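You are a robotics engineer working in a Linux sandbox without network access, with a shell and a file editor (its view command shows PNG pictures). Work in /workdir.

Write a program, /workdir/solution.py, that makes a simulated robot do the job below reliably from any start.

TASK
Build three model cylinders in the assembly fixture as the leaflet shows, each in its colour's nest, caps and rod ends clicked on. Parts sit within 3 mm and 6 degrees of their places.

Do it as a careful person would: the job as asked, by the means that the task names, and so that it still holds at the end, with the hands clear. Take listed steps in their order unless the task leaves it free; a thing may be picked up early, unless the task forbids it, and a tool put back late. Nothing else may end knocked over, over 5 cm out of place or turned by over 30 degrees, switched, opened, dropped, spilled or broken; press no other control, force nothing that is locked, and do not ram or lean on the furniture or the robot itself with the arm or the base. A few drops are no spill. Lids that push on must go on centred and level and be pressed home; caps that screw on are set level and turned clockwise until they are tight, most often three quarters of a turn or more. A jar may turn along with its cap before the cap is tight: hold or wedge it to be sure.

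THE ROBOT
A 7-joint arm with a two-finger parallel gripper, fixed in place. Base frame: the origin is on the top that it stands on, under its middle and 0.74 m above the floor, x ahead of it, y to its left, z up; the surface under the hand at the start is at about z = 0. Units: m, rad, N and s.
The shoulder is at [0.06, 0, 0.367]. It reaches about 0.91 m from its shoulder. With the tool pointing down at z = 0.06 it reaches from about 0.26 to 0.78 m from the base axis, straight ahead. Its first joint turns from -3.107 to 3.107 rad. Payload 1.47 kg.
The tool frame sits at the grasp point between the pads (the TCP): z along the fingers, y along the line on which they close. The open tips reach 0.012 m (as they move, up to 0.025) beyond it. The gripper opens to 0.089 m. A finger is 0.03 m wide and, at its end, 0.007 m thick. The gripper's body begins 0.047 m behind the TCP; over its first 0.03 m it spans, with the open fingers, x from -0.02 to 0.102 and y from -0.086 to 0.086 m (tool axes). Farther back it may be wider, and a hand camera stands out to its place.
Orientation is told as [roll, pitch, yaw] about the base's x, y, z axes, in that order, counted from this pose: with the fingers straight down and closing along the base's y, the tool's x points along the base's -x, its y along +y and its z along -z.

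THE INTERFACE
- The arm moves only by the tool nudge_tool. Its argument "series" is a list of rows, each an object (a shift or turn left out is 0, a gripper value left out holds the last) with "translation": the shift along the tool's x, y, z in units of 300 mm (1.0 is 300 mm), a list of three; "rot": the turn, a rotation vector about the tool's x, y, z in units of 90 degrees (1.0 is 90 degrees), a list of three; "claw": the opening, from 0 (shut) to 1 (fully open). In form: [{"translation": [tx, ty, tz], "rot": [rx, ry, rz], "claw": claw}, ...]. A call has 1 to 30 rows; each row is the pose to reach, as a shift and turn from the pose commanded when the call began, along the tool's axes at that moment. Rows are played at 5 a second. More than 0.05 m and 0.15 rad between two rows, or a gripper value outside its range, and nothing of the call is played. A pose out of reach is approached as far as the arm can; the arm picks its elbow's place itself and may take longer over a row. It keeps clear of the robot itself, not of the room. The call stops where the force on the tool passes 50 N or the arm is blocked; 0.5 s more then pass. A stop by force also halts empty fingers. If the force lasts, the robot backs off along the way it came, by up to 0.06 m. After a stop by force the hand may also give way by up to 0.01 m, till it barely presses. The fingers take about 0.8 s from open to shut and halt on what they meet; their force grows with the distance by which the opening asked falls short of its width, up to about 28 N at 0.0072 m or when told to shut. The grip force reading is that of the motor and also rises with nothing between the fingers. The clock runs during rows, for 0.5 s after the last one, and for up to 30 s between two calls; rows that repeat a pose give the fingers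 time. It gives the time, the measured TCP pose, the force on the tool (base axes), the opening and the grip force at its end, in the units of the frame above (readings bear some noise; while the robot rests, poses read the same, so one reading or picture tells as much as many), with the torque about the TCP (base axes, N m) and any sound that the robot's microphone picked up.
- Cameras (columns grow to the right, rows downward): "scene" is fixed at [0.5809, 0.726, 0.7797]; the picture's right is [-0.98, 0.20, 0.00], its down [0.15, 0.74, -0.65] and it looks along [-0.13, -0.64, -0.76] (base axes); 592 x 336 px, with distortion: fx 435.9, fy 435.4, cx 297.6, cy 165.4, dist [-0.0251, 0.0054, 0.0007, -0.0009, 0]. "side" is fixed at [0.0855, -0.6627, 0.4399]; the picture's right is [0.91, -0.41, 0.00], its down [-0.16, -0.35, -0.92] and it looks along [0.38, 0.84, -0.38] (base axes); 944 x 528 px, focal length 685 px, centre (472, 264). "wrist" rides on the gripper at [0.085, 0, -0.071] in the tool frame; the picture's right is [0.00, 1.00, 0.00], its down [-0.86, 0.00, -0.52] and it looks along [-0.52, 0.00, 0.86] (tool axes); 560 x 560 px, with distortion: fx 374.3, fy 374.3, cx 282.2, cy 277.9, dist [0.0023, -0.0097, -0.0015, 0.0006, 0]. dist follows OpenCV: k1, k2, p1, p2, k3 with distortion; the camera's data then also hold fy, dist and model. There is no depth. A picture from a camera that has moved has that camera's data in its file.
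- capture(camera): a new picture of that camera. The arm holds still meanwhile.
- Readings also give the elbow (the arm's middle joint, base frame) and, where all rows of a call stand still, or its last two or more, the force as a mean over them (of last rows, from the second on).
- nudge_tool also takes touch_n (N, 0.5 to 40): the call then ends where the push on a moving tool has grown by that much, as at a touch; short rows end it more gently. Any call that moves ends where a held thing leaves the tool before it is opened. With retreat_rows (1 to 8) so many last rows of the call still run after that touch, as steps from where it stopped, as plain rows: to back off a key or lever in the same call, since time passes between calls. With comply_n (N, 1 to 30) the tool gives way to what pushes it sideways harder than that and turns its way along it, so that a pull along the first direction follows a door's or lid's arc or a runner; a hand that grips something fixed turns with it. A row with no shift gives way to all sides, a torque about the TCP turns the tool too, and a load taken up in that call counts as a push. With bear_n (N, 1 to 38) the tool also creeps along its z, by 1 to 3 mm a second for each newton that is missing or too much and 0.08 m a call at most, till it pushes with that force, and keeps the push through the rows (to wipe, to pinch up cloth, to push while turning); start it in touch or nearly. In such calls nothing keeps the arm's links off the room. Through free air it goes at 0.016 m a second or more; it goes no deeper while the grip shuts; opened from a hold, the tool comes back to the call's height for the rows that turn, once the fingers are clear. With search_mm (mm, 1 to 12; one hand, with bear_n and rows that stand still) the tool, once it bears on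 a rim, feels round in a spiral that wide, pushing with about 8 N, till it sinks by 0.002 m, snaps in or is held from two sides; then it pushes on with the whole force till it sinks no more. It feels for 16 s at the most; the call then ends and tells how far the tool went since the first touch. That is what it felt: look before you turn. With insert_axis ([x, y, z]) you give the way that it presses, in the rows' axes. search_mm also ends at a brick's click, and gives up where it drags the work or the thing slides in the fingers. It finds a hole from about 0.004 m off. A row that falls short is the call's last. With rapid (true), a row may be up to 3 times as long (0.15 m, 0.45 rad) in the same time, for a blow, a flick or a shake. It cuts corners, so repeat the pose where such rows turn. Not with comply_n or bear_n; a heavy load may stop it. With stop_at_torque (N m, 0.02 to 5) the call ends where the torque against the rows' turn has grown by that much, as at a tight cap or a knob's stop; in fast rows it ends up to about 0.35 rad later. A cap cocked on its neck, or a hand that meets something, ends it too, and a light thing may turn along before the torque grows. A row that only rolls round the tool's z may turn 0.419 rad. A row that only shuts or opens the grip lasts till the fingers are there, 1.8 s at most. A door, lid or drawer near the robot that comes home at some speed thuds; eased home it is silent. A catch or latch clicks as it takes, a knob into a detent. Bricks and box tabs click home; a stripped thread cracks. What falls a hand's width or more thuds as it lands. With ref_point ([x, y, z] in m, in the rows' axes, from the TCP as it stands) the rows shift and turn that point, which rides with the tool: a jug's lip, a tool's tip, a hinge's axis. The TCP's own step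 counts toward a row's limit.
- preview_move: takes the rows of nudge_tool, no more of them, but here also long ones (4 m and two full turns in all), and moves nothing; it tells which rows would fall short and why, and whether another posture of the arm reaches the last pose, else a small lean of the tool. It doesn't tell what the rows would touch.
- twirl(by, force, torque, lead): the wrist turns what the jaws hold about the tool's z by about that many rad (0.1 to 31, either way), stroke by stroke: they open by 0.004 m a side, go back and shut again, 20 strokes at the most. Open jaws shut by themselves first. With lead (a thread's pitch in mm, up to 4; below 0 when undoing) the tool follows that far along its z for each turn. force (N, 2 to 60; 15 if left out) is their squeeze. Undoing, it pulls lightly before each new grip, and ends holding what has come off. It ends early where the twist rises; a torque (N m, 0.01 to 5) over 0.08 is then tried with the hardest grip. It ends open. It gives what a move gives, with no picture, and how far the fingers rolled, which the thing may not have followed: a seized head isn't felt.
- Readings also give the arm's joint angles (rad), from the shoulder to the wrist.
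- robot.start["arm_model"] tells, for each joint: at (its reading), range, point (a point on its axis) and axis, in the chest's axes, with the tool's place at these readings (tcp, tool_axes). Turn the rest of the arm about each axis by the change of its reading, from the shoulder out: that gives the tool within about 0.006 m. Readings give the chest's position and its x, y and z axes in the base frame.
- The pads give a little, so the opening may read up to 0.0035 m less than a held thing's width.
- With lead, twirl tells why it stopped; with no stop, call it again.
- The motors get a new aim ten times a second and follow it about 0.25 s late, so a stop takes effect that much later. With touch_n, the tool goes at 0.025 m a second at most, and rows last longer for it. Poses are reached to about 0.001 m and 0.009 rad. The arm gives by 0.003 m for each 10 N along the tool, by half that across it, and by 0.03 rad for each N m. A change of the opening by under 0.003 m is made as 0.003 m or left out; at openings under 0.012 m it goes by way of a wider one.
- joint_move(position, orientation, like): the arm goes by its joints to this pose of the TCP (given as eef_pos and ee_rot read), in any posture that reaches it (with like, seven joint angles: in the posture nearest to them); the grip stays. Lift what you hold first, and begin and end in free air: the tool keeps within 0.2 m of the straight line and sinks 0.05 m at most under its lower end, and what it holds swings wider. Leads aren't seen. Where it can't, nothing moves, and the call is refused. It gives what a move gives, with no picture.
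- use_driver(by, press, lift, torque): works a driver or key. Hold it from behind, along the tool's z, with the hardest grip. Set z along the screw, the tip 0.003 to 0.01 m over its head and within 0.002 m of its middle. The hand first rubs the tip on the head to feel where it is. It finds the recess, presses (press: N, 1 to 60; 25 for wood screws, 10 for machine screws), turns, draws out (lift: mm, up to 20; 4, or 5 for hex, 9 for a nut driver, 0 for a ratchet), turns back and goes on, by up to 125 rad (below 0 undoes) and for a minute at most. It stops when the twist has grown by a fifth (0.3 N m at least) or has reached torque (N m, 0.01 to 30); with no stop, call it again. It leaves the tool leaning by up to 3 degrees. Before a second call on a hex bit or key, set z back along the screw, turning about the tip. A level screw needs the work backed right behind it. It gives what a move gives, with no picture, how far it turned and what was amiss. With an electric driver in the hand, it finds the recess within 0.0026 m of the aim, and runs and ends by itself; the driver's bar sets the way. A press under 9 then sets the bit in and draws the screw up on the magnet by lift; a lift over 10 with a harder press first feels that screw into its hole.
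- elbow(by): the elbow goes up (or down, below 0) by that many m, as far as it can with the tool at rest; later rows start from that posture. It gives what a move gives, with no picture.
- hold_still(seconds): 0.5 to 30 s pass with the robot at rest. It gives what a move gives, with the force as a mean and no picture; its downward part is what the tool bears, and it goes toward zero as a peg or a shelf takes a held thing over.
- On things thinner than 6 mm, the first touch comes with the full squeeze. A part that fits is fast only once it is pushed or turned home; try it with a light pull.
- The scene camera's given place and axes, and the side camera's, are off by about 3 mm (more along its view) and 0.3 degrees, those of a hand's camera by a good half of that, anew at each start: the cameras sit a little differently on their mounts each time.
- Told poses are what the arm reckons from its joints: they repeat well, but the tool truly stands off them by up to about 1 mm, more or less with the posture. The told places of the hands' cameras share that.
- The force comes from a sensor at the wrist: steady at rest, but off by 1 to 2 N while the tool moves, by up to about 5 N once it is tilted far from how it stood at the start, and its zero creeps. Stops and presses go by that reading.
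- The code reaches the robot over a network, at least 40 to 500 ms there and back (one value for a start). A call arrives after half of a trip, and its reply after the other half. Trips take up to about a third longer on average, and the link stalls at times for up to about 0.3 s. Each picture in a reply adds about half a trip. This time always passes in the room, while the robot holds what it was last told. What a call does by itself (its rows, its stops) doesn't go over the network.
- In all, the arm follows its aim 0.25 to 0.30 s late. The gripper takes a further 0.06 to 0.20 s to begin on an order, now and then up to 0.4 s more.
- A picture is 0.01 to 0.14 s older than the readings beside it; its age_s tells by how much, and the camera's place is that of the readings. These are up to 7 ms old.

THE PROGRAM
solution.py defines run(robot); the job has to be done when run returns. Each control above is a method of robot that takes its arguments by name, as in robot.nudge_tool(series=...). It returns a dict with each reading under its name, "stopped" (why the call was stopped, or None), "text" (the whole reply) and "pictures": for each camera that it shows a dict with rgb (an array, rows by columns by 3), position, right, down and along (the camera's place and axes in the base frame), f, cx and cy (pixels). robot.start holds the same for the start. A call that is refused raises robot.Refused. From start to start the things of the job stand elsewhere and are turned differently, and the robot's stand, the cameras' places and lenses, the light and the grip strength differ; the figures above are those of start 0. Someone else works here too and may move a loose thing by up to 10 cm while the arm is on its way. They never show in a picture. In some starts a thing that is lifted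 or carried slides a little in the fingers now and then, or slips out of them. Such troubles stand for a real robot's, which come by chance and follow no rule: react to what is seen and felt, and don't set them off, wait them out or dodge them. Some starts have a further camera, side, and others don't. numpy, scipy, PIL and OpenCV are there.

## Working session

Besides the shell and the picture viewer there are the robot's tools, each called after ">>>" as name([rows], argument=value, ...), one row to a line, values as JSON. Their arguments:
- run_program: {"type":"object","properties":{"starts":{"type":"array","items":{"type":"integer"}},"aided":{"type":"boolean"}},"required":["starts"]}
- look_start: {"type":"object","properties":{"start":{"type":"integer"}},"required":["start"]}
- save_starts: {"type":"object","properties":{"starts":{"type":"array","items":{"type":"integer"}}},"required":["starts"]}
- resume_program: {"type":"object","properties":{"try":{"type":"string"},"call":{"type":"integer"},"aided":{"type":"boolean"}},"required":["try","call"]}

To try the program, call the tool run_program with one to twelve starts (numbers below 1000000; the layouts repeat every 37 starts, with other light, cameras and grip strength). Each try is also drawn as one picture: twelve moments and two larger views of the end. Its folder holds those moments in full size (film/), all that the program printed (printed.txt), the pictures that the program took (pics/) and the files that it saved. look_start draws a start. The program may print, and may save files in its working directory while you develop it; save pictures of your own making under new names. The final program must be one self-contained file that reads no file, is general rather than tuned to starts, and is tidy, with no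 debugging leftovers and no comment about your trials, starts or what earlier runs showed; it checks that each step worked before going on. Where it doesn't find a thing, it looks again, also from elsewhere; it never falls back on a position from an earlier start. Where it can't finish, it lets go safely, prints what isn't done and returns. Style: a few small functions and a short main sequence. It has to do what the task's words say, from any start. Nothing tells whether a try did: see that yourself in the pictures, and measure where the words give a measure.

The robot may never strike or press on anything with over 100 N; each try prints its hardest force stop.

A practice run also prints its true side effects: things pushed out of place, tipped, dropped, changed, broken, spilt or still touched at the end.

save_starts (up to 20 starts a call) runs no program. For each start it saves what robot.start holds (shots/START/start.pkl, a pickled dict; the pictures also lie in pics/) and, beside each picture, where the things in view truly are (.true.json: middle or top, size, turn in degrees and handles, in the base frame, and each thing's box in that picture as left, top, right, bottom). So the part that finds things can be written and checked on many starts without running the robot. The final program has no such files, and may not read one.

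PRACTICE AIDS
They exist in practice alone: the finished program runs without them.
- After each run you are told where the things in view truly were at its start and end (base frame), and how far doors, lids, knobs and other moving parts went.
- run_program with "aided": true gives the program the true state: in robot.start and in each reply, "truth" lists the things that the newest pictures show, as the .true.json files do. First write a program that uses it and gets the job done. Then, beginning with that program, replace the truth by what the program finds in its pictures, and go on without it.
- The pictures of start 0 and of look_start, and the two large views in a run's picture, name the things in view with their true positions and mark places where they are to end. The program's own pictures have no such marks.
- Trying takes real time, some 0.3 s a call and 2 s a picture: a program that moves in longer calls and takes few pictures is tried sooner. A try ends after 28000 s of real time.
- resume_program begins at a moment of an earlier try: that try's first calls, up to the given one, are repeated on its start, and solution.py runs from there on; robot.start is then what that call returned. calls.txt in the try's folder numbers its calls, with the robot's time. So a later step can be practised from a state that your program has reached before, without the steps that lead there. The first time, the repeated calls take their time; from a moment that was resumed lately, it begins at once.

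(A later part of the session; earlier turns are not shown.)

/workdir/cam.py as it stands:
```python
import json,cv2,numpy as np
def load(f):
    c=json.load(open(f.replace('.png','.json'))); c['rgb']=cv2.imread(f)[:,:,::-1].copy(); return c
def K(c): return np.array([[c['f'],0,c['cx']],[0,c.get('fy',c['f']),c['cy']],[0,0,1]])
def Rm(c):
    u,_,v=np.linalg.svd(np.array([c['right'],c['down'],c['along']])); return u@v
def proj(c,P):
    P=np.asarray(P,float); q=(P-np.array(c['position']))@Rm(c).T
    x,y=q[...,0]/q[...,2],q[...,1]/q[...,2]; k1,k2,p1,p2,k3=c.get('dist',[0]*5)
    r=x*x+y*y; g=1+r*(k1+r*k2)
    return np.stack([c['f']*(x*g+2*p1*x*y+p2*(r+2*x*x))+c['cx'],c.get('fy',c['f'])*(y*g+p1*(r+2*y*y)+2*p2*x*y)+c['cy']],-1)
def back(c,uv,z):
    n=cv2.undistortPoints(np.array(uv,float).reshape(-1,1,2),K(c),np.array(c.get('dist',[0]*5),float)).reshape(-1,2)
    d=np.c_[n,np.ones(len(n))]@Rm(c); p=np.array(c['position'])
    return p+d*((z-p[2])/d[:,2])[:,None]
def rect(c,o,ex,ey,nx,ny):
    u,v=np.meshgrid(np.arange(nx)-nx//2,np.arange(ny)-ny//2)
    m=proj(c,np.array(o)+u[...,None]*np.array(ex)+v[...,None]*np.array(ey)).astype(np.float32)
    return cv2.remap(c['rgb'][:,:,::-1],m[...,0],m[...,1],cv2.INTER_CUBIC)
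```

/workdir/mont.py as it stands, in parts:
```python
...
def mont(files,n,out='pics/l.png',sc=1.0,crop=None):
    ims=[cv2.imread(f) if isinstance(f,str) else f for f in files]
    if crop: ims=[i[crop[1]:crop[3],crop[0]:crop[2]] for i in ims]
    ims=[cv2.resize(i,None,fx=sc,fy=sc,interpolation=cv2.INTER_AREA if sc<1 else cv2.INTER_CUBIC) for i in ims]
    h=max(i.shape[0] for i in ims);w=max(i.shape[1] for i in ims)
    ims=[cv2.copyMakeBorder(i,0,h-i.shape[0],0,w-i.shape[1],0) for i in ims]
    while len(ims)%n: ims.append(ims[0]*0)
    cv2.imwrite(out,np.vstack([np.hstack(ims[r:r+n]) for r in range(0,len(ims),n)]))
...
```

View /workdir/pics/l.png

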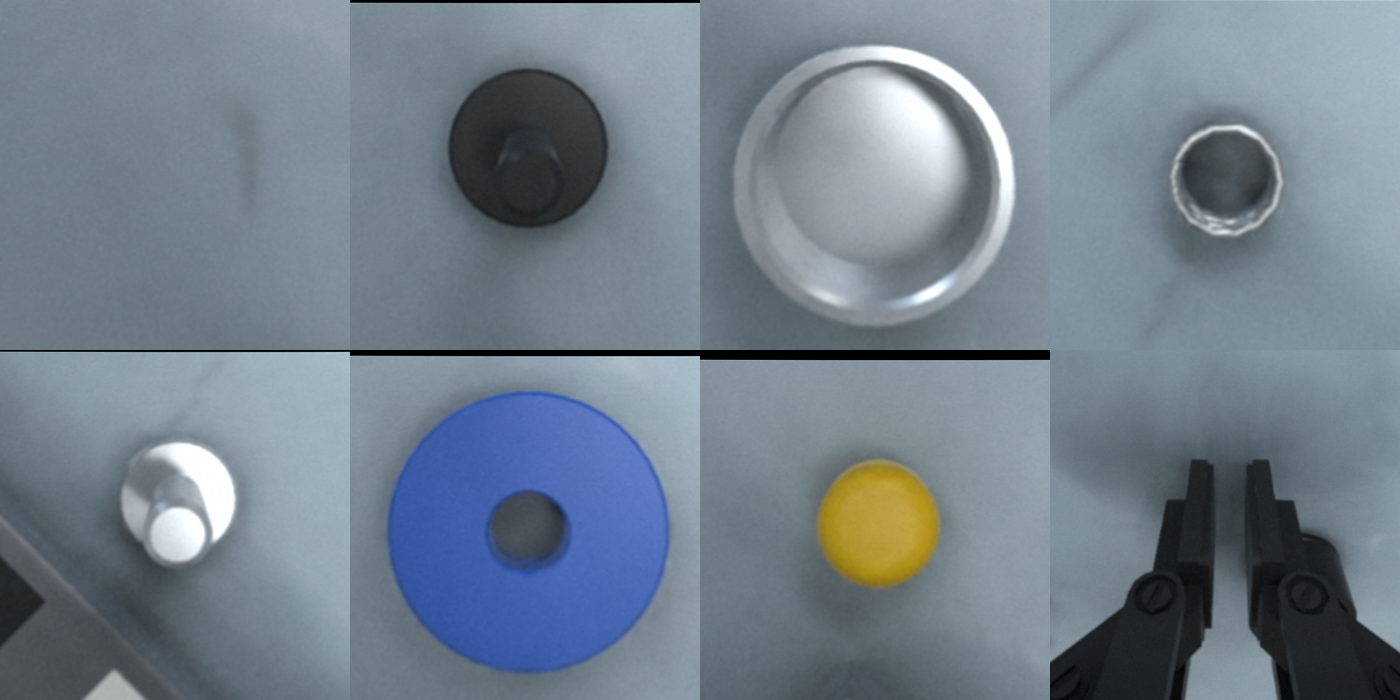

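```bash
cd /workdir; python3 -c "
from cam import *;from mont import mont
ims=[]
for s in (0,18,5,17):
  c=load(f'shots/{s}/pics/000_scene.png'); im=rect(c,[0,0,0.1],[1/900,0,0],[0,-1/900,0],450,450)
  for k in range(-2,3):
    cv2.line(im,(225+90*k,0),(225+90*k,450),(0,255,0),1);cv2.line(im,(0,225+90*k),(450,225+90*k),(0,255,0),1)
  ims.append(im)
ims.append(cv2.imread('runs/004_start0/pics/072_side.png')[:450,:450])
ims.append(cv2.imread('runs/004_start0/pics/072_side.png')[:450,250:700])
mont(ims,3)
"
```

```text
(no output)
```

View /workdir/pics/l.png

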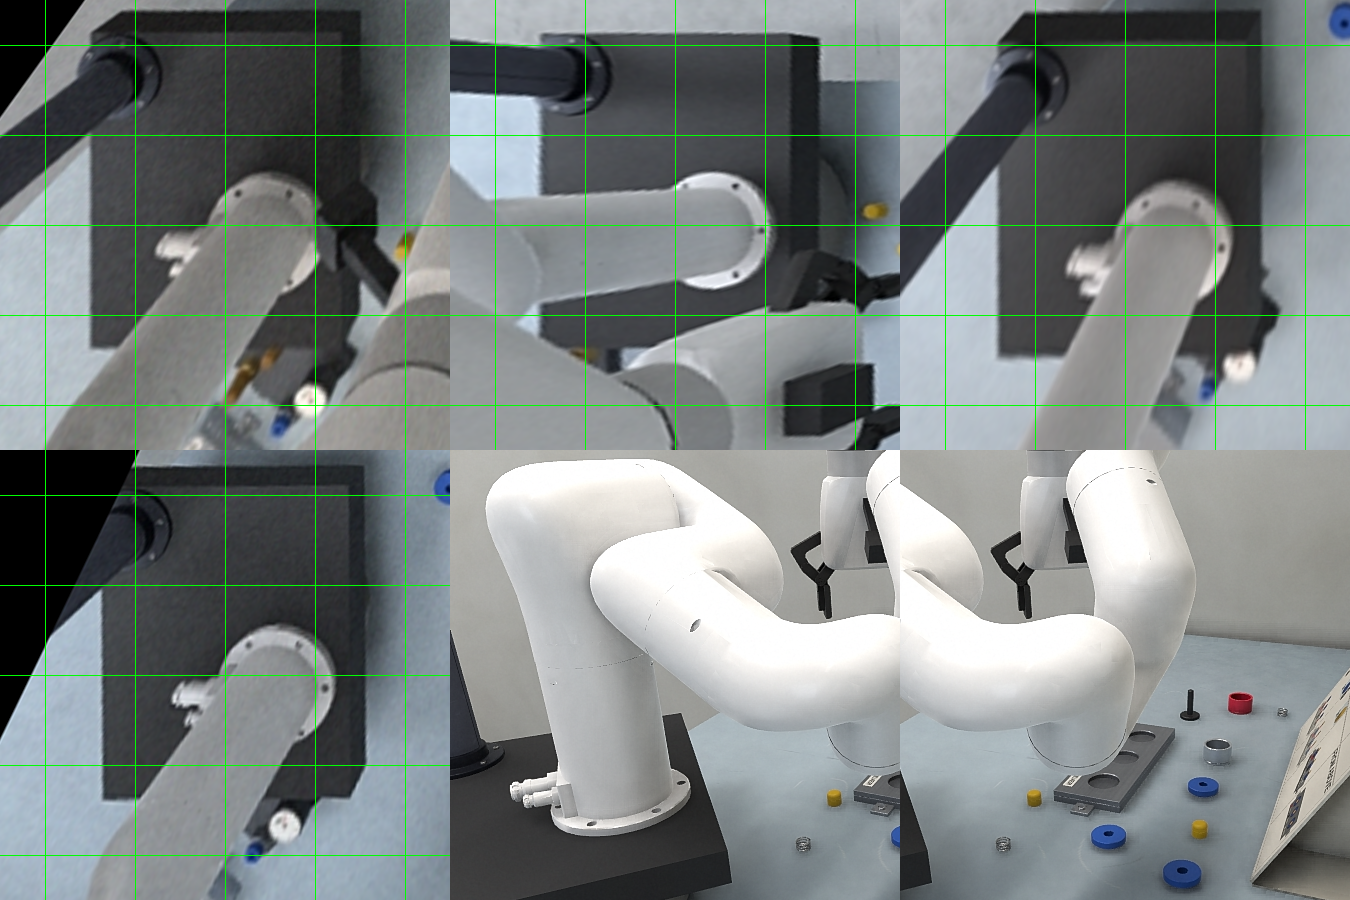

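```bash
cd /workdir
python3 -c "
from cam import *;from mont import mont;import glob
F=sorted(glob.glob('runs/003_start0/pics/*wrist.png'))
ims=[]
e=np.array([1,1,0])/2**.5; n=np.array([1,-1,0])/2**.5
for f in F[-2:]:
  c=load(f)
  im=rect(c,[0.435,0.125,0.02],-e/4000,-n/4000,1200,440)
  ims.append(im)
mont(ims,1)
import pickle
m=pickle.load(open('shots/0/start.pkl','rb'))['arm_model']
from scipy.spatial.transform import Rotation as Rot
def fk(m,q):
  P=np.array(m['point']+[m['tcp']]);A=np.array(m['axis']+m['tool_axes'])
  for i in range(7):
    R=Rot.from_rotvec(A[i]/np.linalg.norm(A[i])*(q[i]-m['at'][i])).as_matrix()
    P[i+1:]=(P[i+1:]-P[i])@R.T+P[i];A[i+1:]=A[i+1:]@R.T
  return P,A
for s in (0,8):
  m=pickle.load(open(f'shots/{s}/start.pkl','rb'))['arm_model']
  P,A=fk(m,[0,0,0,np.pi,0,0,0]);print(P.round(4),A.round(3))
"
```

```text
[[ 6.000e-02  0.000e+00  0.000e+00]
 [ 6.000e-02  0.000e+00  0.000e+00]
 [ 6.000e-02 -0.000e+00  2.930e-01]
 [ 1.125e-01 -1.000e-04  2.930e-01]
 [ 1.900e-01  0.000e+00 -4.940e-02]
 [ 1.900e-01  0.000e+00 -4.940e-02]
 [ 2.661e-01  0.000e+00 -1.465e-01]
 [ 2.661e-01  1.000e-04 -2.963e-01]] [[ 0.  0.  1.]
 [ 0.  1.  0.]
 [ 0. -0.  1.]
 [-0.  1. -0.]
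 [-0. -0. -1.]
 [-0.  1. -0.]
 [-0. -0. -1.]
 [ 1.  0. -0.]
 [ 0. -1.  0.]
 [-0. -0. -1.]]
[[ 6.000e-02  0.000e+00  0.000e+00]
 [ 6.000e-02  0.000e+00  0.000e+00]
 [ 6.010e-02  0.000e+00  2.930e-01]
 [ 1.125e-01  1.000e-04  2.930e-01]
 [ 1.901e-01  1.000e-04 -4.950e-02]
 [ 1.901e-01  1.000e-04 -4.950e-02]
 [ 2.662e-01  0.000e+00 -1.465e-01]
 [ 2.662e-01 -0.000e+00 -2.963e-01]] [[ 0.  0.  1.]
 [-0.  1.  0.]
 [-0. -0.  1.]
 [-0.  1.  0.]
 [-0.  0. -1.]
 [ 0.  1.  0.]
 [-0.  0. -1.]
 [ 1. -0. -0.]
 [-0. -1. -0.]
 [-0.  0. -1.]]
```

View /workdir/pics/l.png

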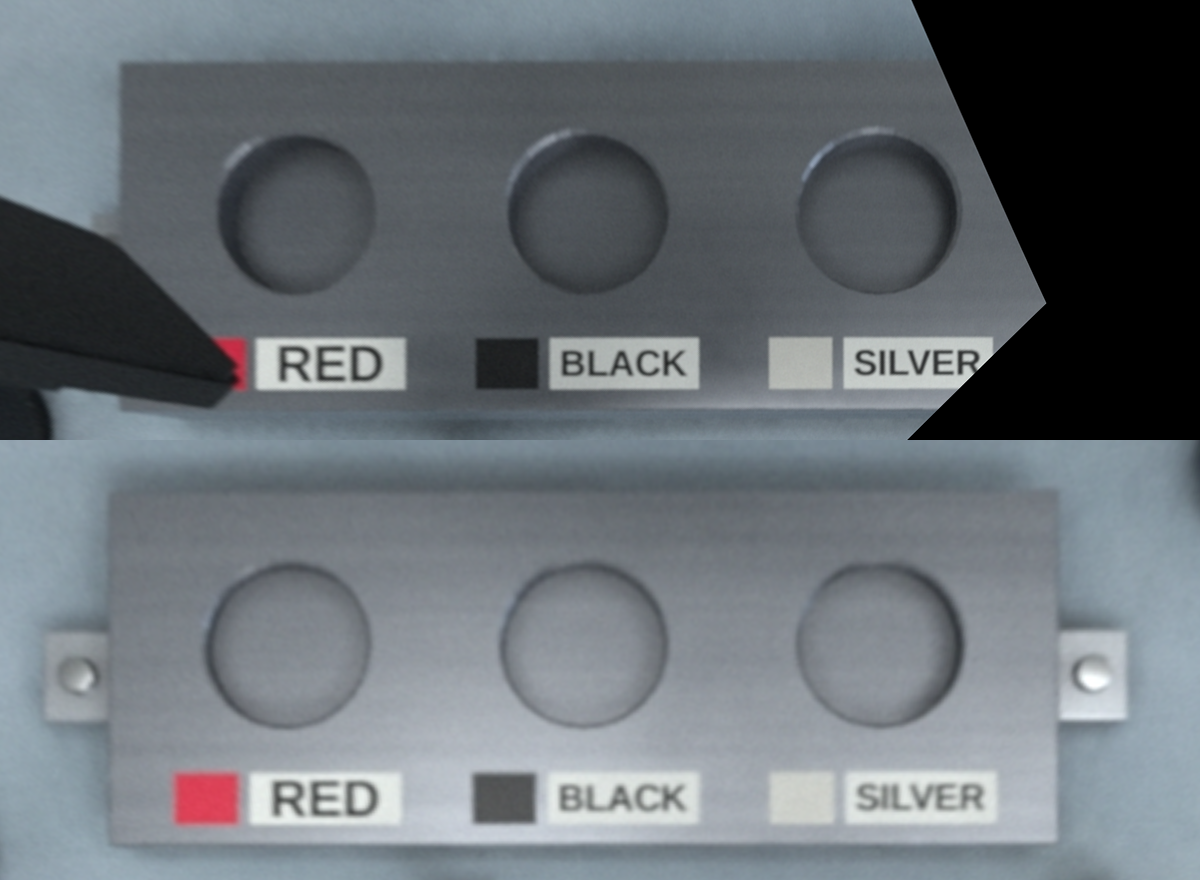

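```bash
cd /workdir
cat > base.py <<'E'
import time
import numpy as np
from scipy.spatial.transform import Rotation as Rot
DOWN=np.diag([-1.,1,-1])
def pose_of(r): return np.array(r['eef_pos']), Rot.from_euler('xyz',r['ee_rot']).as_matrix()@DOWN
def tool(h,tilt=0): return Rot.from_euler('z',h).as_matrix()@np.diag([1.,-1,-1])@Rot.from_euler('y',tilt).as_matrix()
def tip(w): return np.sqrt(.055**2-(w/2-.009)**2)-.030
class Arm:
    def __init__(s,robot):
        s.r=robot; s.last=robot.start; s.p,s.R=pose_of(robot.start)
    def rows(s,p,R,claw=None,step=0.045,turn=0.14):
        d=s.R.T@(np.array(p)-s.p); rv=Rot.from_matrix(s.R.T@R).as_rotvec()
        n=int(max(1,np.ceil(np.linalg.norm(d)/step),np.ceil(np.linalg.norm(rv)/turn)))
        rows=[dict(translation=list(d*k/n/0.3),rot=list(rv*k/n/(np.pi/2))) for k in range(1,n+1)]
        if claw is not None:
            for r in rows: r['claw']=claw
        return rows
    def go(s,p=None,R=None,claw=None,step=0.045,hold=1,tag=None,**kw):
        R=s.R if R is None else R; p=s.p if p is None else p
        rows=s.rows(p,R,claw,step); rows+=[rows[-1]]*hold
        s.last=r=s.r.nudge_tool(series=rows,**kw)
        s.p,s.R=pose_of(s.last)
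        if tag: print(tag,np.round(p,4),r['eef_pos'],r['ee_rot'],'F',r['ft_force'],'w',r['gripper_width'],r['grasp_force'],'q',r['joint angles'],r['clock'],r['stopped'],{k:v for k,v in r.items() if k not in ('stopped','text','clock','eef_pos','ee_rot','ft_force','ft_torque','gripper_width','grasp_force','joint angles','elbow',"joints allow a turn about the tool's z of",'chest position','chest axes','truth','pictures')})
        return s.last
E
cat base.py > solution.py; cat >> solution.py <<'E'
def run(robot):
    a=Arm(robot); N=np.array([0.4407,0.1247])
    def cap(): robot.capture(camera='wrist')
    a.go([0.38,0,0.38],tool(np.pi),tag='hub')
    s=np.sign(a.last['joint angles'][6])
    a.go(R=tool(np.pi+s*np.pi/2),tag='turn'); a.go(R=tool(0),tag='turn')
    for z in (0.2,0.1):
        for h in (-1.5,0.3,2.0):
            a.go([*N,z],tool(h*0.5+0.15)); a.go([*N,z],tool(h),tag='cal'); cap()
    a.go([*N,0.1],tool(0.3),claw=0,hold=4)
    for k in range(4): a.go([*N,0.05],tool(0.3),tag='fine')
    for k in range(3): a.go([N[0]+0.0005,N[1],0.05],tool(0.3),tag='fine')
    a.go([*N,0.02],tool(0.3+np.pi/2*0),step=0.002,touch_n=2,tag='nest')
    a.go([*N,0.05]); M=N+0.0375*np.array([.707,.707]); a.go([*M,0.05],tool(np.pi/4))
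    a.go([*M,0.02],step=0.002,touch_n=2,tag='top')
    a.go([*M,0.07]); M=np.array([0.5,0.2])+[0.03,-0.03]; a.go([*M,0.07]); a.go([*M,0.035]); a.go([*M,0.0],step=0.002,touch_n=2,tag='table')
    a.go([*M,0.1]); a.go([0.33,0.0,0.1],tool(0),claw=1,tag='near'); cap()
    a.go([0.27,0.0,0.04],tool(0),tag='near'); cap()
    a.go([0.25,0.0,0.06],tool(0,-0.5),tag='near'); cap(); robot.capture(camera='side')
    for x in (0.2,0.18,0.16,0.15):
        print(x,robot.preview_move(series=a.rows([x,0,0.03],tool(0,-0.5),step=0.02))['text'])
E
```

```text
(no output)
```

>>> run_program(starts=[0])

```text
start 0: the program ran to its end; ended at 76 s after 49 calls; force stops 1, the hardest at 50 N; side effects: none; picture: runs/005_start0/film.png
truly, at the start (base frame, m): red housing middle [0.704, 0.234, 0.013], turned -140.0 degrees; large piston middle [0.358, 0.404, 0.024], turned -178.0 degrees; short spring middle [0.233, -0.001, 0.006], turned -58.0 degrees; black housing middle [0.528, 0.289, 0.013], turned -172.0 degrees; small piston middle [0.41, 0.202, 0.024], turned 101.0 degrees; short spring middle [0.755, 0.185, 0.006], turned -48.0 degrees; silver housing middle [0.57, 0.09, 0.013], turned -150.0 degrees; large piston middle [0.613, 0.243, 0.024], turned 103.0 degrees; short spring middle [0.353, 0.224, 0.006], turned -114.0 degrees; blue cap middle [0.505, 0.017, 0.006], turned -101.0 degrees; rod end middle [0.155, -0.121, 0.009], turned -47.0 degrees; blue cap middle [0.346, -0.039, 0.006], turned 166.0 degrees; rod end middle [0.448, -0.071, 0.009], turned 144.0 degrees; blue cap middle [0.388, -0.137, 0.006], turned -88.0 degrees; rod end middle [0.296, 0.081, 0.009], turned 173.0 degrees
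truly, at the end (base frame, m): red housing middle [0.704, 0.234, 0.013], turned -140.0 degrees; large piston middle [0.358, 0.404, 0.024], turned -178.0 degrees; short spring middle [0.233, -0.001, 0.006], turned -58.0 degrees; black housing middle [0.528, 0.289, 0.013], turned -172.0 degrees; small piston middle [0.41, 0.202, 0.024], turned 101.0 degrees; short spring middle [0.755, 0.185, 0.006], turned -48.0 degrees; silver housing middle [0.57, 0.09, 0.013], turned -150.0 degrees; large piston middle [0.613, 0.243, 0.024], turned 103.0 degrees; short spring middle [0.353, 0.224, 0.006], turned -114.0 degrees; blue cap middle [0.505, 0.017, 0.006], turned -101.0 degrees; rod end middle [0.155, -0.121, 0.009], turned -47.0 degrees; blue cap middle [0.346, -0.039, 0.006], turned 166.0 degrees; rod end middle [0.448, -0.071, 0.009], turned 144.0 degrees; blue cap middle [0.388, -0.137, 0.006], turned -88.0 degrees; rod end middle [0.296, 0.081, 0.009], turned 173.0 degrees; brass silencer middle [0.016, -0.214, 0.029], turned -135.0 degrees
, 0.002, -2.843] F [-0.2, -0.2, -0.1] w 0.0 22.0 q [-0.096, 0.464, 0.325, 2.45, -0.546, 0.286, 0.426] 53.9 None {}
nest [0.4407 0.1247 0.02  ] [0.4408, 0.1253, 0.0336] [0.0, -0.007, -2.845] F [0.0, -0.3, 0.0] w 0.0 21.8 q [-0.061, 0.52, 0.283, 2.428, -0.576, 0.258, 0.45] 56.7 stopped in row 10: the force on the tool changed by as much as was asked; the commanded pose now lies on the row's line, as far along as the tool got {'stopped in row 10': "the force on the tool changed by as much as was asked; the commanded pose now lies on the row's line, as far along as the tool got"}
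top [0.4672 0.1512 0.02  ] [0.4682, 0.1515, 0.0401] [0.002, 0.004, -2.352] F [-0.3, -0.1, 0.3] w 0.0 21.9 q [-0.127, 0.579, 0.4, 2.309, -0.653, 0.354, 0.045] 61.8 stopped in row 7: the force on the tool changed by as much as was asked; the commanded pose now lies on the row's line, as far along as the tool got {'stopped in row 7': "the force on the tool changed by as much as was asked; the commanded pose now lies on the row's line, as far along as the tool got"}
table [0.53 0.17 0.  ] [0.5283, 0.1696, 0.04] [0.0, -0.002, -2.354] F [-0.3, -0.3, 0.5] w 0.0 22.4 q [-0.098, 0.702, 0.415, 2.07, -0.592, 0.487, -0.024] 66.6 stopped in row 2: the force on the tool changed by as much as was asked; the commanded pose now lies on the row's line, as far along as the tool got {'stops so far': '1, the hardest at 50 N', 'stopped in row 2': "the force on the tool changed by as much as was asked; the commanded pose now lies on the row's line, as far along as the tool got"}
near [0.33 0.   0.1 ] [0.3296, 0.0005, 0.1009] [-0.001, 0.0, 3.14] F [-0.2, -0.2, 0.1] w 0.0888 0.0 q [-0.476, -0.058, 0.513, 2.953, 0.126, 0.241, -0.086] 70.2 None {'stops so far': '1, the hardest at 50 N'}
near [0.27 0.   0.04] [0.2699, -0.0001, 0.0397] [-0.001, -0.002, 3.141] F [-0.2, -0.1, -0.2] w 0.0888 0.2 q [0.272, 0.293, -0.475, 3.039, -0.71, -0.206, 0.515] 72.2 None {'stops so far': '1, the hardest at 50 N'}
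near [0.25 0.   0.06] [0.2498, -0.0004, 0.0598] [0.0, -0.501, -3.136] F [-0.2, -0.2, -0.4] w 0.0888 0.1 q [-0.663, 0.278, 0.579, 2.766, -0.297, 0.668, 0.216] 74.3 None {'stops so far': '1, the hardest at 50 N'}
0.2 every row is in reach
0.18 every row is in reach
0.16 every row is in reach
0.15 would fall short: row 6 (row 6: the arm would meet the robot's body; short by 0.004 m and 0.0 rad; no clear posture reaches the last pose from here; it does with the tool turned by [-0.157, 0.192, 0.087] rad about the base axes)
```

```bash
cd /workdir; cut -c1-260 runs/005_start0/printed.txt; ls runs/005_start0/pics | grep png | tr '\n' ' '
```

```text
hub [0.38 0.   0.38] [0.3791, 0.0, 0.38] [0.002, 0.0, 0.0] F [-0.1, -0.2, 0.1] w 0.0888 0.1 q [0.328, -0.569, -0.264, 2.388, -0.145, 1.309, -2.998] 2.5 None {}
turn [0.3791 0.     0.38  ] [0.3802, -0.0001, 0.3797] [-0.002, 0.0, -1.573] F [0.2, 0.0, -0.2] w 0.0888 0.0 q [0.012, -0.541, -0.01, 2.388, -0.005, 1.297, -1.564] 5.8 None {}
turn [ 3.802e-01 -1.000e-04  3.797e-01] [0.3803, 0.0003, 0.3798] [0.0, 0.0, -3.14] F [-0.2, -0.1, 0.0] w 0.0888 0.1 q [-0.326, -0.565, 0.262, 2.386, 0.145, 1.307, -0.143] 9.2 None {}
cal [0.4407 0.1247 0.2   ] [0.441, 0.1239, 0.1999] [0.002, 0.004, 1.637] F [-0.3, 0.0, -0.1] w 0.0888 0.0 q [-0.417, -0.026, 0.733, 2.468, 0.023, 0.696, 1.803] 13.7 None {}
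cal [0.4407 0.1247 0.2   ] [0.4401, 0.1241, 0.1992] [-0.002, -0.005, -2.84] F [-0.1, 0.1, 0.0] w 0.0888 0.1 q [-0.339, -0.024, 0.654, 2.47, 0.026, 0.696, -0.007] 18.7 None {}
cal [0.4407 0.1247 0.2   ] [0.4401, 0.1248, 0.1994] [0.002, 0.002, -1.147] F [-0.1, 0.2, -0.1] w 0.0888 0.2 q [-0.271, -0.026, 0.588, 2.475, 0.024, 0.688, -1.696] 23.6 None {}
cal [0.4407 0.1247 0.1   ] [0.441, 0.1244, 0.1006] [-0.002, 0.0, 1.636] F [-0.2, -0.1, 0.0] w 0.0888 0.0 q [0.161, 0.262, 0.141, 2.505, -0.099, 0.379, 1.897] 31.0 None {}
cal [0.4407 0.1247 0.1   ] [0.4404, 0.1248, 0.1001] [0.002, 0.0, -2.84] F [0.0, -0.1, -0.2] w 0.0888 0.0 q [-0.216, 0.3, 0.483, 2.491, -0.361, 0.407, 0.281] 36.0 None {}
cal [0.4407 0.1247 0.1   ] [0.4405, 0.1248, 0.0994] [0.002, 0.002, -1.141] F [0.0, -0.3, 0.0] w 0.0888 0.1 q [-0.569, 0.403, 0.803, 2.466, -0.66, 0.475, -1.204] 41.0 None {}
fine [0.4407 0.1247 0.05  ] [0.4409, 0.1243, 0.0499] [0.004, 0.0, -2.843] F [-0.2, -0.3, 0.2] w 0.0 22.3 q [-0.099, 0.464, 0.326, 2.45, -0.546, 0.288, 0.426] 46.9 None {}
fine [0.4407 0.1247 0.05  ] [0.4414, 0.1253, 0.0496] [0.004, 0.0, -2.843] F [0.0, -0.3, -0.3] w 0.0 22.3 q [-0.096, 0.468, 0.326, 2.447, -0.548, 0.288, 0.428] 48.1 None {}
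fine [0.4407 0.1247 0.05  ] [0.4406, 0.1244, 0.0505] [-0.009, -0.003, -2.843] F [0.0, -0.2, 0.0] w 0.0 22.0 q [-0.12, 0.466, 0.346, 2.452, -0.529, 0.29, 0.403] 49.3 None {}
fine [0.4407 0.1247 0.05  ] [0.4406, 0.1248, 0.0494] [0.004, 0.0, -2.843] F [0.1, -0.2, -0.2] w 0.0 22.1 q [-0.094, 0.466, 0.325, 2.45, -0.548, 0.284, 0.429] 50.4 None {}
fine [0.4412 0.1247 0.05  ] [0.4408, 0.125, 0.0507] [0.004, 0.0, -2.843] F [0.1, -0.2, -0.2] w 0.0 21.9 q [-0.098, 0.463, 0.328, 2.452, -0.545, 0.288, 0.426] 51.6 None {}
fine [0.4412 0.1247 0.05  ] [0.4415, 0.1246, 0.0501] [-0.005, 0.005, -2.834] F [-0.2, -0.1, -0.1] w 0.0 22.4 q [-0.11, 0.466, 0.335, 2.454, -0.543, 0.279, 0.41] 52.8 None {}
fine [0.4412 0.1247 0.05  ] [0.4414, 0.1243, 0.0499] [0.003, 0.002, -2.843] F [-0.2, -0.2, -0.1] w 0.0 22.0 q [-0.096, 0.464, 0.325, 2.45, -0.546, 0.286, 0.426] 53.9 None {}
nest [0.4407 0.1247 0.02  ] [0.4408, 0.1253, 0.0336] [0.0, -0.007, -2.845] F [0.0, -0.3, 0.0] w 0.0 21.8 q [-0.061, 0.52, 0.283, 2.428, -0.576, 0.258, 0.45] 56.7 stopped in row 10: the force on the tool changed by as much as was asked; the commanded pose now l
top [0.4672 0.1512 0.02  ] [0.4682, 0.1515, 0.0401] [0.002, 0.004, -2.352] F [-0.3, -0.1, 0.3] w 0.0 21.9 q [-0.127, 0.579, 0.4, 2.309, -0.653, 0.354, 0.045] 61.8 stopped in row 7: the force on the tool changed by as much as was asked; the commanded pose now l
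table [0.53 0.17 0.  ] [0.5283, 0.1696, 0.04] [0.0, -0.002, -2.354] F [-0.3, -0.3, 0.5] w 0.0 22.4 q [-0.098, 0.702, 0.415, 2.07, -0.592, 0.487, -0.024] 66.6 stopped in row 2: the force on the tool changed by as much as was asked; the commanded pose now lies o
near [0.33 0.   0.1 ] [0.3296, 0.0005, 0.1009] [-0.001, 0.0, 3.14] F [-0.2, -0.2, 0.1] w 0.0888 0.0 q [-0.476, -0.058, 0.513, 2.953, 0.126, 0.241, -0.086] 70.2 None {'stops so far': '1, the hardest at 50 N'}
near [0.27 0.   0.04] [0.2699, -0.0001, 0.0397] [-0.001, -0.002, 3.141] F [-0.2, -0.1, -0.2] w 0.0888 0.2 q [0.272, 0.293, -0.475, 3.039, -0.71, -0.206, 0.515] 72.2 None {'stops so far': '1, the hardest at 50 N'}
near [0.25 0.   0.06] [0.2498, -0.0004, 0.0598] [0.0, -0.501, -3.136] F [-0.2, -0.2, -0.4] w 0.0888 0.1 q [-0.663, 0.278, 0.579, 2.766, -0.297, 0.668, 0.216] 74.3 None {'stops so far': '1, the hardest at 50 N'}
0.2 every row is in reach
0.18 every row is in reach
0.16 every row is in reach
0.15 would fall short: row 6 (row 6: the arm would meet the robot's body; short by 0.004 m and 0.0 rad; no clear posture reaches the last pose from here; it does with the tool turned by [-0.157, 0.192, 0.087] rad about the base axes)
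000_scene.png 000_side.png 000_wrist.png 008_wrist.png 012_wrist.png 016_wrist.png 020_wrist.png 024_wrist.png 028_wrist.png 052_wrist.png 054_wrist.png 057_wrist.png 058_side.png 
```

```bash
cd /workdir
cat base.py > solution.py; cat >> solution.py <<'E'
def run(robot):
    a=Arm(robot); N=np.array([0.4407,0.1247])
    a.go([0.38,0,0.38],tool(np.pi))
    a.go(R=tool(np.pi/2)); a.go(R=tool(0)); a.go([*N,0.2]); a.go([*N,0.08],tool(0))
    def st(t,n=1,rot=[0,0,0],cap=True,**kw):
        r=robot.nudge_tool(series=[dict(translation=[x/300 for x in t],rot=[x/1.5708 for x in rot])]*n,**kw)
        s=''
        if cap:
            c=robot.capture(camera='wrist')['pictures']['wrist']
            R=np.array([c['right'],c['down'],c['along']]); s=(np.round((c['position']-[*N,0.08])*1000,1),c['along'],c['right'])
        print(t,n,np.round((np.array(r['eef_pos'])-[*N,0.08])*1000,1),r['ee_rot'],s)
    for k in range(3): st([0,0,0])
    for k in range(8): st([0.2,0,0])
    for k in range(5): st([0,0.3,0],3)
    for k in range(3):
        st([0,0,-20],2,cap=False); st([0,0,20],2)
    for k in range(6): st([0,0,1],2,cap=False)
    for k in range(4): st([0,0,-1],2,cap=False,touch_n=5)
    for k in range(4): st([0,0,0],2,rot=[0.003,0,0],cap=False)
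    for k in range(2): print(robot.hold_still(seconds=1)['eef_pos'])
E
```

```text
(no output)
```

>>> run_program(starts=[0])

```text
start 0: the program ran to its end; ended at 62 s after 62 calls; force stops 0; side effects: none; picture: runs/006_start0/film.png
truly, at the start (base frame, m): red housing middle [0.704, 0.234, 0.013], turned -140.0 degrees; large piston middle [0.358, 0.404, 0.024], turned -178.0 degrees; short spring middle [0.233, -0.001, 0.006], turned -58.0 degrees; black housing middle [0.528, 0.289, 0.013], turned -172.0 degrees; small piston middle [0.41, 0.202, 0.024], turned 101.0 degrees; short spring middle [0.755, 0.185, 0.006], turned -48.0 degrees; silver housing middle [0.57, 0.09, 0.013], turned -150.0 degrees; large piston middle [0.613, 0.243, 0.024], turned 103.0 degrees; short spring middle [0.353, 0.224, 0.006], turned -114.0 degrees; blue cap middle [0.505, 0.017, 0.006], turned -101.0 degrees; rod end middle [0.155, -0.121, 0.009], turned -47.0 degrees; blue cap middle [0.346, -0.039, 0.006], turned 166.0 degrees; rod end middle [0.448, -0.071, 0.009], turned 144.0 degrees; blue cap middle [0.388, -0.137, 0.006], turned -88.0 degrees; rod end middle [0.296, 0.081, 0.009], turned 173.0 degrees
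truly, at the end (base frame, m): red housing middle [0.704, 0.234, 0.013], turned -140.0 degrees; large piston middle [0.358, 0.404, 0.024], turned -178.0 degrees; short spring middle [0.233, -0.001, 0.006], turned -58.0 degrees; black housing middle [0.528, 0.289, 0.013], turned -172.0 degrees; small piston middle [0.41, 0.202, 0.024], turned 101.0 degrees; short spring middle [0.755, 0.185, 0.006], turned -48.0 degrees; silver housing middle [0.57, 0.09, 0.013], turned -150.0 degrees; large piston middle [0.613, 0.243, 0.024], turned 103.0 degrees; short spring middle [0.353, 0.224, 0.006], turned -114.0 degrees; blue cap middle [0.505, 0.017, 0.006], turned -101.0 degrees; rod end middle [0.155, -0.121, 0.009], turned -47.0 degrees; blue cap middle [0.346, -0.039, 0.006], turned 166.0 degrees; rod end middle [0.448, -0.071, 0.009], turned 144.0 degrees; blue cap middle [0.388, -0.137, 0.006], turned -88.0 degrees; rod end middle [0.296, 0.081, 0.009], turned 173.0 degrees; leaflet middle [0.662, -0.096, 0.133], turned -135.0 degrees
0.0019, -1.    ,  0.0044]))
[0.2, 0, 0] 1 [ 2.  -0.2  0.3] [0.004, 0.005, -3.14] (array([86.9,  0. , 71.4]), array([-0.5146, -0.0049, -0.8575]), array([ 0.0019, -1.    ,  0.0044]))
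[0.2, 0, 0] 1 [ 2.1 -0.2  0.3] [0.004, 0.005, -3.14] (array([86.9,  0. , 71.4]), array([-0.5146, -0.0049, -0.8575]), array([ 0.002 , -1.    ,  0.0044]))
[0, 0.3, 0] 3 [ 2.1 -0.2  0.3] [0.004, 0.005, -3.14] (array([86.9, -0.1, 71.4]), array([-0.5146, -0.0049, -0.8575]), array([ 0.0019, -1.    ,  0.0044]))
[0, 0.3, 0] 3 [ 2.1 -0.2  0.3] [0.004, 0.005, -3.14] (array([86.9,  0. , 71.4]), array([-0.5146, -0.0049, -0.8575]), array([ 0.002 , -1.    ,  0.0044]))
[0, 0.3, 0] 3 [ 1.8 -1.5  0.3] [0.004, 0.005, -3.14] (array([86.6, -0.7, 71.4]), array([-0.5147, -0.0051, -0.8573]), array([ 0.002 , -1.    ,  0.0048]))
[0, 0.3, 0] 3 [ 1.8 -1.5  0.3] [0.004, 0.005, -3.14] (array([86.6, -0.7, 71.3]), array([-0.5148, -0.0051, -0.8573]), array([ 0.002 , -1.    ,  0.0047]))
[0, 0.3, 0] 3 [ 1.8 -1.5  0.3] [0.004, 0.005, -3.14] (array([86.6, -0.7, 71.3]), array([-0.5148, -0.0051, -0.8573]), array([ 0.002 , -1.    ,  0.0047]))
[0, 0, -20] 2 [ 2.2 -2.  20.4] [0.004, 0.005, -3.14] 
[0, 0, 20] 2 [ 1.8 -1.5  0.2] [0.004, 0.004, -3.14] (array([86.3, -0.7, 71.3]), array([-0.515 , -0.0052, -0.8572]), array([ 0.0021, -1.    ,  0.0048]))
[0, 0, -20] 2 [ 2.1 -1.4 20.8] [0.004, 0.005, -3.14] 
[0, 0, 20] 2 [ 1.9 -1.3  0.4] [0.004, 0.004, -3.14] (array([86.6, -0.8, 71.3]), array([-0.5149, -0.0054, -0.8572]), array([ 0.0024, -1.    ,  0.0049]))
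[0, 0, -20] 2 [ 2.2 -1.9 20.4] [0.004, 0.005, -3.14] 
[0, 0, 20] 2 [ 2.6 -1.7 -0.2] [0.004, 0.005, -3.14] (array([86.9, -1.1, 70.9]), array([-0.515 , -0.0053, -0.8571]), array([ 0.0023, -1.    ,  0.0048]))
[0, 0, 1] 2 [ 2.6 -1.7 -0.2] [0.004, 0.005, -3.14] 
[0, 0, 1] 2 [ 2.3 -1.9 -1.2] [0.004, 0.005, -3.14] 
[0, 0, 1] 2 [ 2.3 -1.9 -2.2] [0.004, 0.005, -3.14] 
[0, 0, 1] 2 [ 2.7 -1.8 -3.2] [0.004, 0.005, -3.14] 
[0, 0, 1] 2 [ 2.5 -1.8 -4.3] [0.004, 0.005, -3.14] 
[0, 0, 1] 2 [ 2.3 -1.8 -5.3] [0.004, 0.005, -3.14] 
[0, 0, -1] 2 [ 2.3 -1.8 -4.3] [0.004, 0.005, -3.14] 
[0, 0, -1] 2 [ 2.3 -1.7 -3.3] [0.004, 0.005, -3.14] 
[0, 0, -1] 2 [ 2.3 -1.7 -2.6] [0.004, 0.005, -3.14] 
[0, 0, -1] 2 [ 2.3 -1.7 -1.5] [0.004, 0.005, -3.14] 
[0, 0, 0] 2 [ 2.3 -1.7 -1.5] [0.004, 0.005, -3.14] 
[0, 0, 0] 2 [ 2.3 -1.8 -1.5] [-0.005, 0.007, -3.14] 
[0, 0, 0] 2 [ 2.3 -1.8 -1.5] [-0.005, 0.007, -3.14] 
[0, 0, 0] 2 [ 2.3 -1.8 -1.5] [-0.005, 0.007, -3.14] 
[0.443, 0.1229, 0.0785]
[0.443, 0.1229, 0.0785]
```

```bash
cd /workdir; sed 's/array//g;s/  */ /g' runs/006_start0/printed.txt | cut -c1-200
```

```text
[0, 0, 0] 1 [0.6 0. 0.3] [0.004, 0.005, -3.14] (([85. , 0.7, 71.4]), ([-0.5145, -0.0048, -0.8574]), ([ 0.002 , -1. , 0.0044]))
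[0, 0, 0] 1 [0.6 0. 0.3] [0.004, 0.005, -3.14] (([85. , 0.7, 71.3]), ([-0.5146, -0.0049, -0.8574]), ([ 0.0021, -1. , 0.0044]))
[0, 0, 0] 1 [0.6 0. 0.3] [0.004, 0.005, -3.14] (([85. , 0.7, 71.4]), ([-0.5145, -0.0049, -0.8574]), ([ 0.0021, -1. , 0.0044]))
[0.2, 0, 0] 1 [ 1.3 -0.4 0.1] [0.004, 0.005, -3.14] (([85.9, 0.5, 71.2]), ([-0.5149, -0.0048, -0.8572]), ([ 0.002 , -1. , 0.0045]))
[0.2, 0, 0] 1 [ 1.3 -0.3 0.2] [0.004, 0.005, -3.14] (([85.9, 0.5, 71.2]), ([-0.5148, -0.0049, -0.8573]), ([ 0.0021, -1. , 0.0045]))
[0.2, 0, 0] 1 [ 1.3 -0.3 0.2] [0.004, 0.005, -3.14] (([85.9, 0.5, 71.2]), ([-0.5147, -0.0049, -0.8573]), ([ 0.002 , -1. , 0.0045]))
[0.2, 0, 0] 1 [ 1.3 -0.3 0.2] [0.004, 0.005, -3.14] (([85.9, 0.5, 71.2]), ([-0.5148, -0.0049, -0.8573]), ([ 0.002 , -1. , 0.0045]))
[0.2, 0, 0] 1 [ 2. -0.3 0.3] [0.004, 0.004, -3.14] (([86.9, -0.1, 71.3]), ([-0.5147, -0.0048, -0.8574]), ([ 0.0018, -1. , 0.0044]))
[0.2, 0, 0] 1 [ 2.1 -0.2 0.3] [0.004, 0.005, -3.14] (([86.9, 0. , 71.4]), ([-0.5146, -0.0049, -0.8575]), ([ 0.0019, -1. , 0.0044]))
[0.2, 0, 0] 1 [ 2. -0.2 0.3] [0.004, 0.005, -3.14] (([86.9, 0. , 71.4]), ([-0.5146, -0.0049, -0.8575]), ([ 0.0019, -1. , 0.0044]))
[0.2, 0, 0] 1 [ 2.1 -0.2 0.3] [0.004, 0.005, -3.14] (([86.9, 0. , 71.4]), ([-0.5146, -0.0049, -0.8575]), ([ 0.002 , -1. , 0.0044]))
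[0, 0.3, 0] 3 [ 2.1 -0.2 0.3] [0.004, 0.005, -3.14] (([86.9, -0.1, 71.4]), ([-0.5146, -0.0049, -0.8575]), ([ 0.0019, -1. , 0.0044]))
[0, 0.3, 0] 3 [ 2.1 -0.2 0.3] [0.004, 0.005, -3.14] (([86.9, 0. , 71.4]), ([-0.5146, -0.0049, -0.8575]), ([ 0.002 , -1. , 0.0044]))
[0, 0.3, 0] 3 [ 1.8 -1.5 0.3] [0.004, 0.005, -3.14] (([86.6, -0.7, 71.4]), ([-0.5147, -0.0051, -0.8573]), ([ 0.002 , -1. , 0.0048]))
[0, 0.3, 0] 3 [ 1.8 -1.5 0.3] [0.004, 0.005, -3.14] (([86.6, -0.7, 71.3]), ([-0.5148, -0.0051, -0.8573]), ([ 0.002 , -1. , 0.0047]))
[0, 0.3, 0] 3 [ 1.8 -1.5 0.3] [0.004, 0.005, -3.14] (([86.6, -0.7, 71.3]), ([-0.5148, -0.0051, -0.8573]), ([ 0.002 , -1. , 0.0047]))
[0, 0, -20] 2 [ 2.2 -2. 20.4] [0.004, 0.005, -3.14] 
[0, 0, 20] 2 [ 1.8 -1.5 0.2] [0.004, 0.004, -3.14] (([86.3, -0.7, 71.3]), ([-0.515 , -0.0052, -0.8572]), ([ 0.0021, -1. , 0.0048]))
[0, 0, -20] 2 [ 2.1 -1.4 20.8] [0.004, 0.005, -3.14] 
[0, 0, 20] 2 [ 1.9 -1.3 0.4] [0.004, 0.004, -3.14] (([86.6, -0.8, 71.3]), ([-0.5149, -0.0054, -0.8572]), ([ 0.0024, -1. , 0.0049]))
[0, 0, -20] 2 [ 2.2 -1.9 20.4] [0.004, 0.005, -3.14] 
[0, 0, 20] 2 [ 2.6 -1.7 -0.2] [0.004, 0.005, -3.14] (([86.9, -1.1, 70.9]), ([-0.515 , -0.0053, -0.8571]), ([ 0.0023, -1. , 0.0048]))
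[0, 0, 1] 2 [ 2.6 -1.7 -0.2] [0.004, 0.005, -3.14] 
[0, 0, 1] 2 [ 2.3 -1.9 -1.2] [0.004, 0.005, -3.14] 
[0, 0, 1] 2 [ 2.3 -1.9 -2.2] [0.004, 0.005, -3.14] 
[0, 0, 1] 2 [ 2.7 -1.8 -3.2] [0.004, 0.005, -3.14] 
[0, 0, 1] 2 [ 2.5 -1.8 -4.3] [0.004, 0.005, -3.14] 
[0, 0, 1] 2 [ 2.3 -1.8 -5.3] [0.004, 0.005, -3.14] 
[0, 0, -1] 2 [ 2.3 -1.8 -4.3] [0.004, 0.005, -3.14] 
[0, 0, -1] 2 [ 2.3 -1.7 -3.3] [0.004, 0.005, -3.14] 
[0, 0, -1] 2 [ 2.3 -1.7 -2.6] [0.004, 0.005, -3.14] 
[0, 0, -1] 2 [ 2.3 -1.7 -1.5] [0.004, 0.005, -3.14] 
[0, 0, 0] 2 [ 2.3 -1.7 -1.5] [0.004, 0.005, -3.14] 
[0, 0, 0] 2 [ 2.3 -1.8 -1.5] [-0.005, 0.007, -3.14] 
[0, 0, 0] 2 [ 2.3 -1.8 -1.5] [-0.005, 0.007, -3.14] 
[0, 0, 0] 2 [ 2.3 -1.8 -1.5] [-0.005, 0.007, -3.14] 
[0.443, 0.1229, 0.0785]
[0.443, 0.1229, 0.0785]
```

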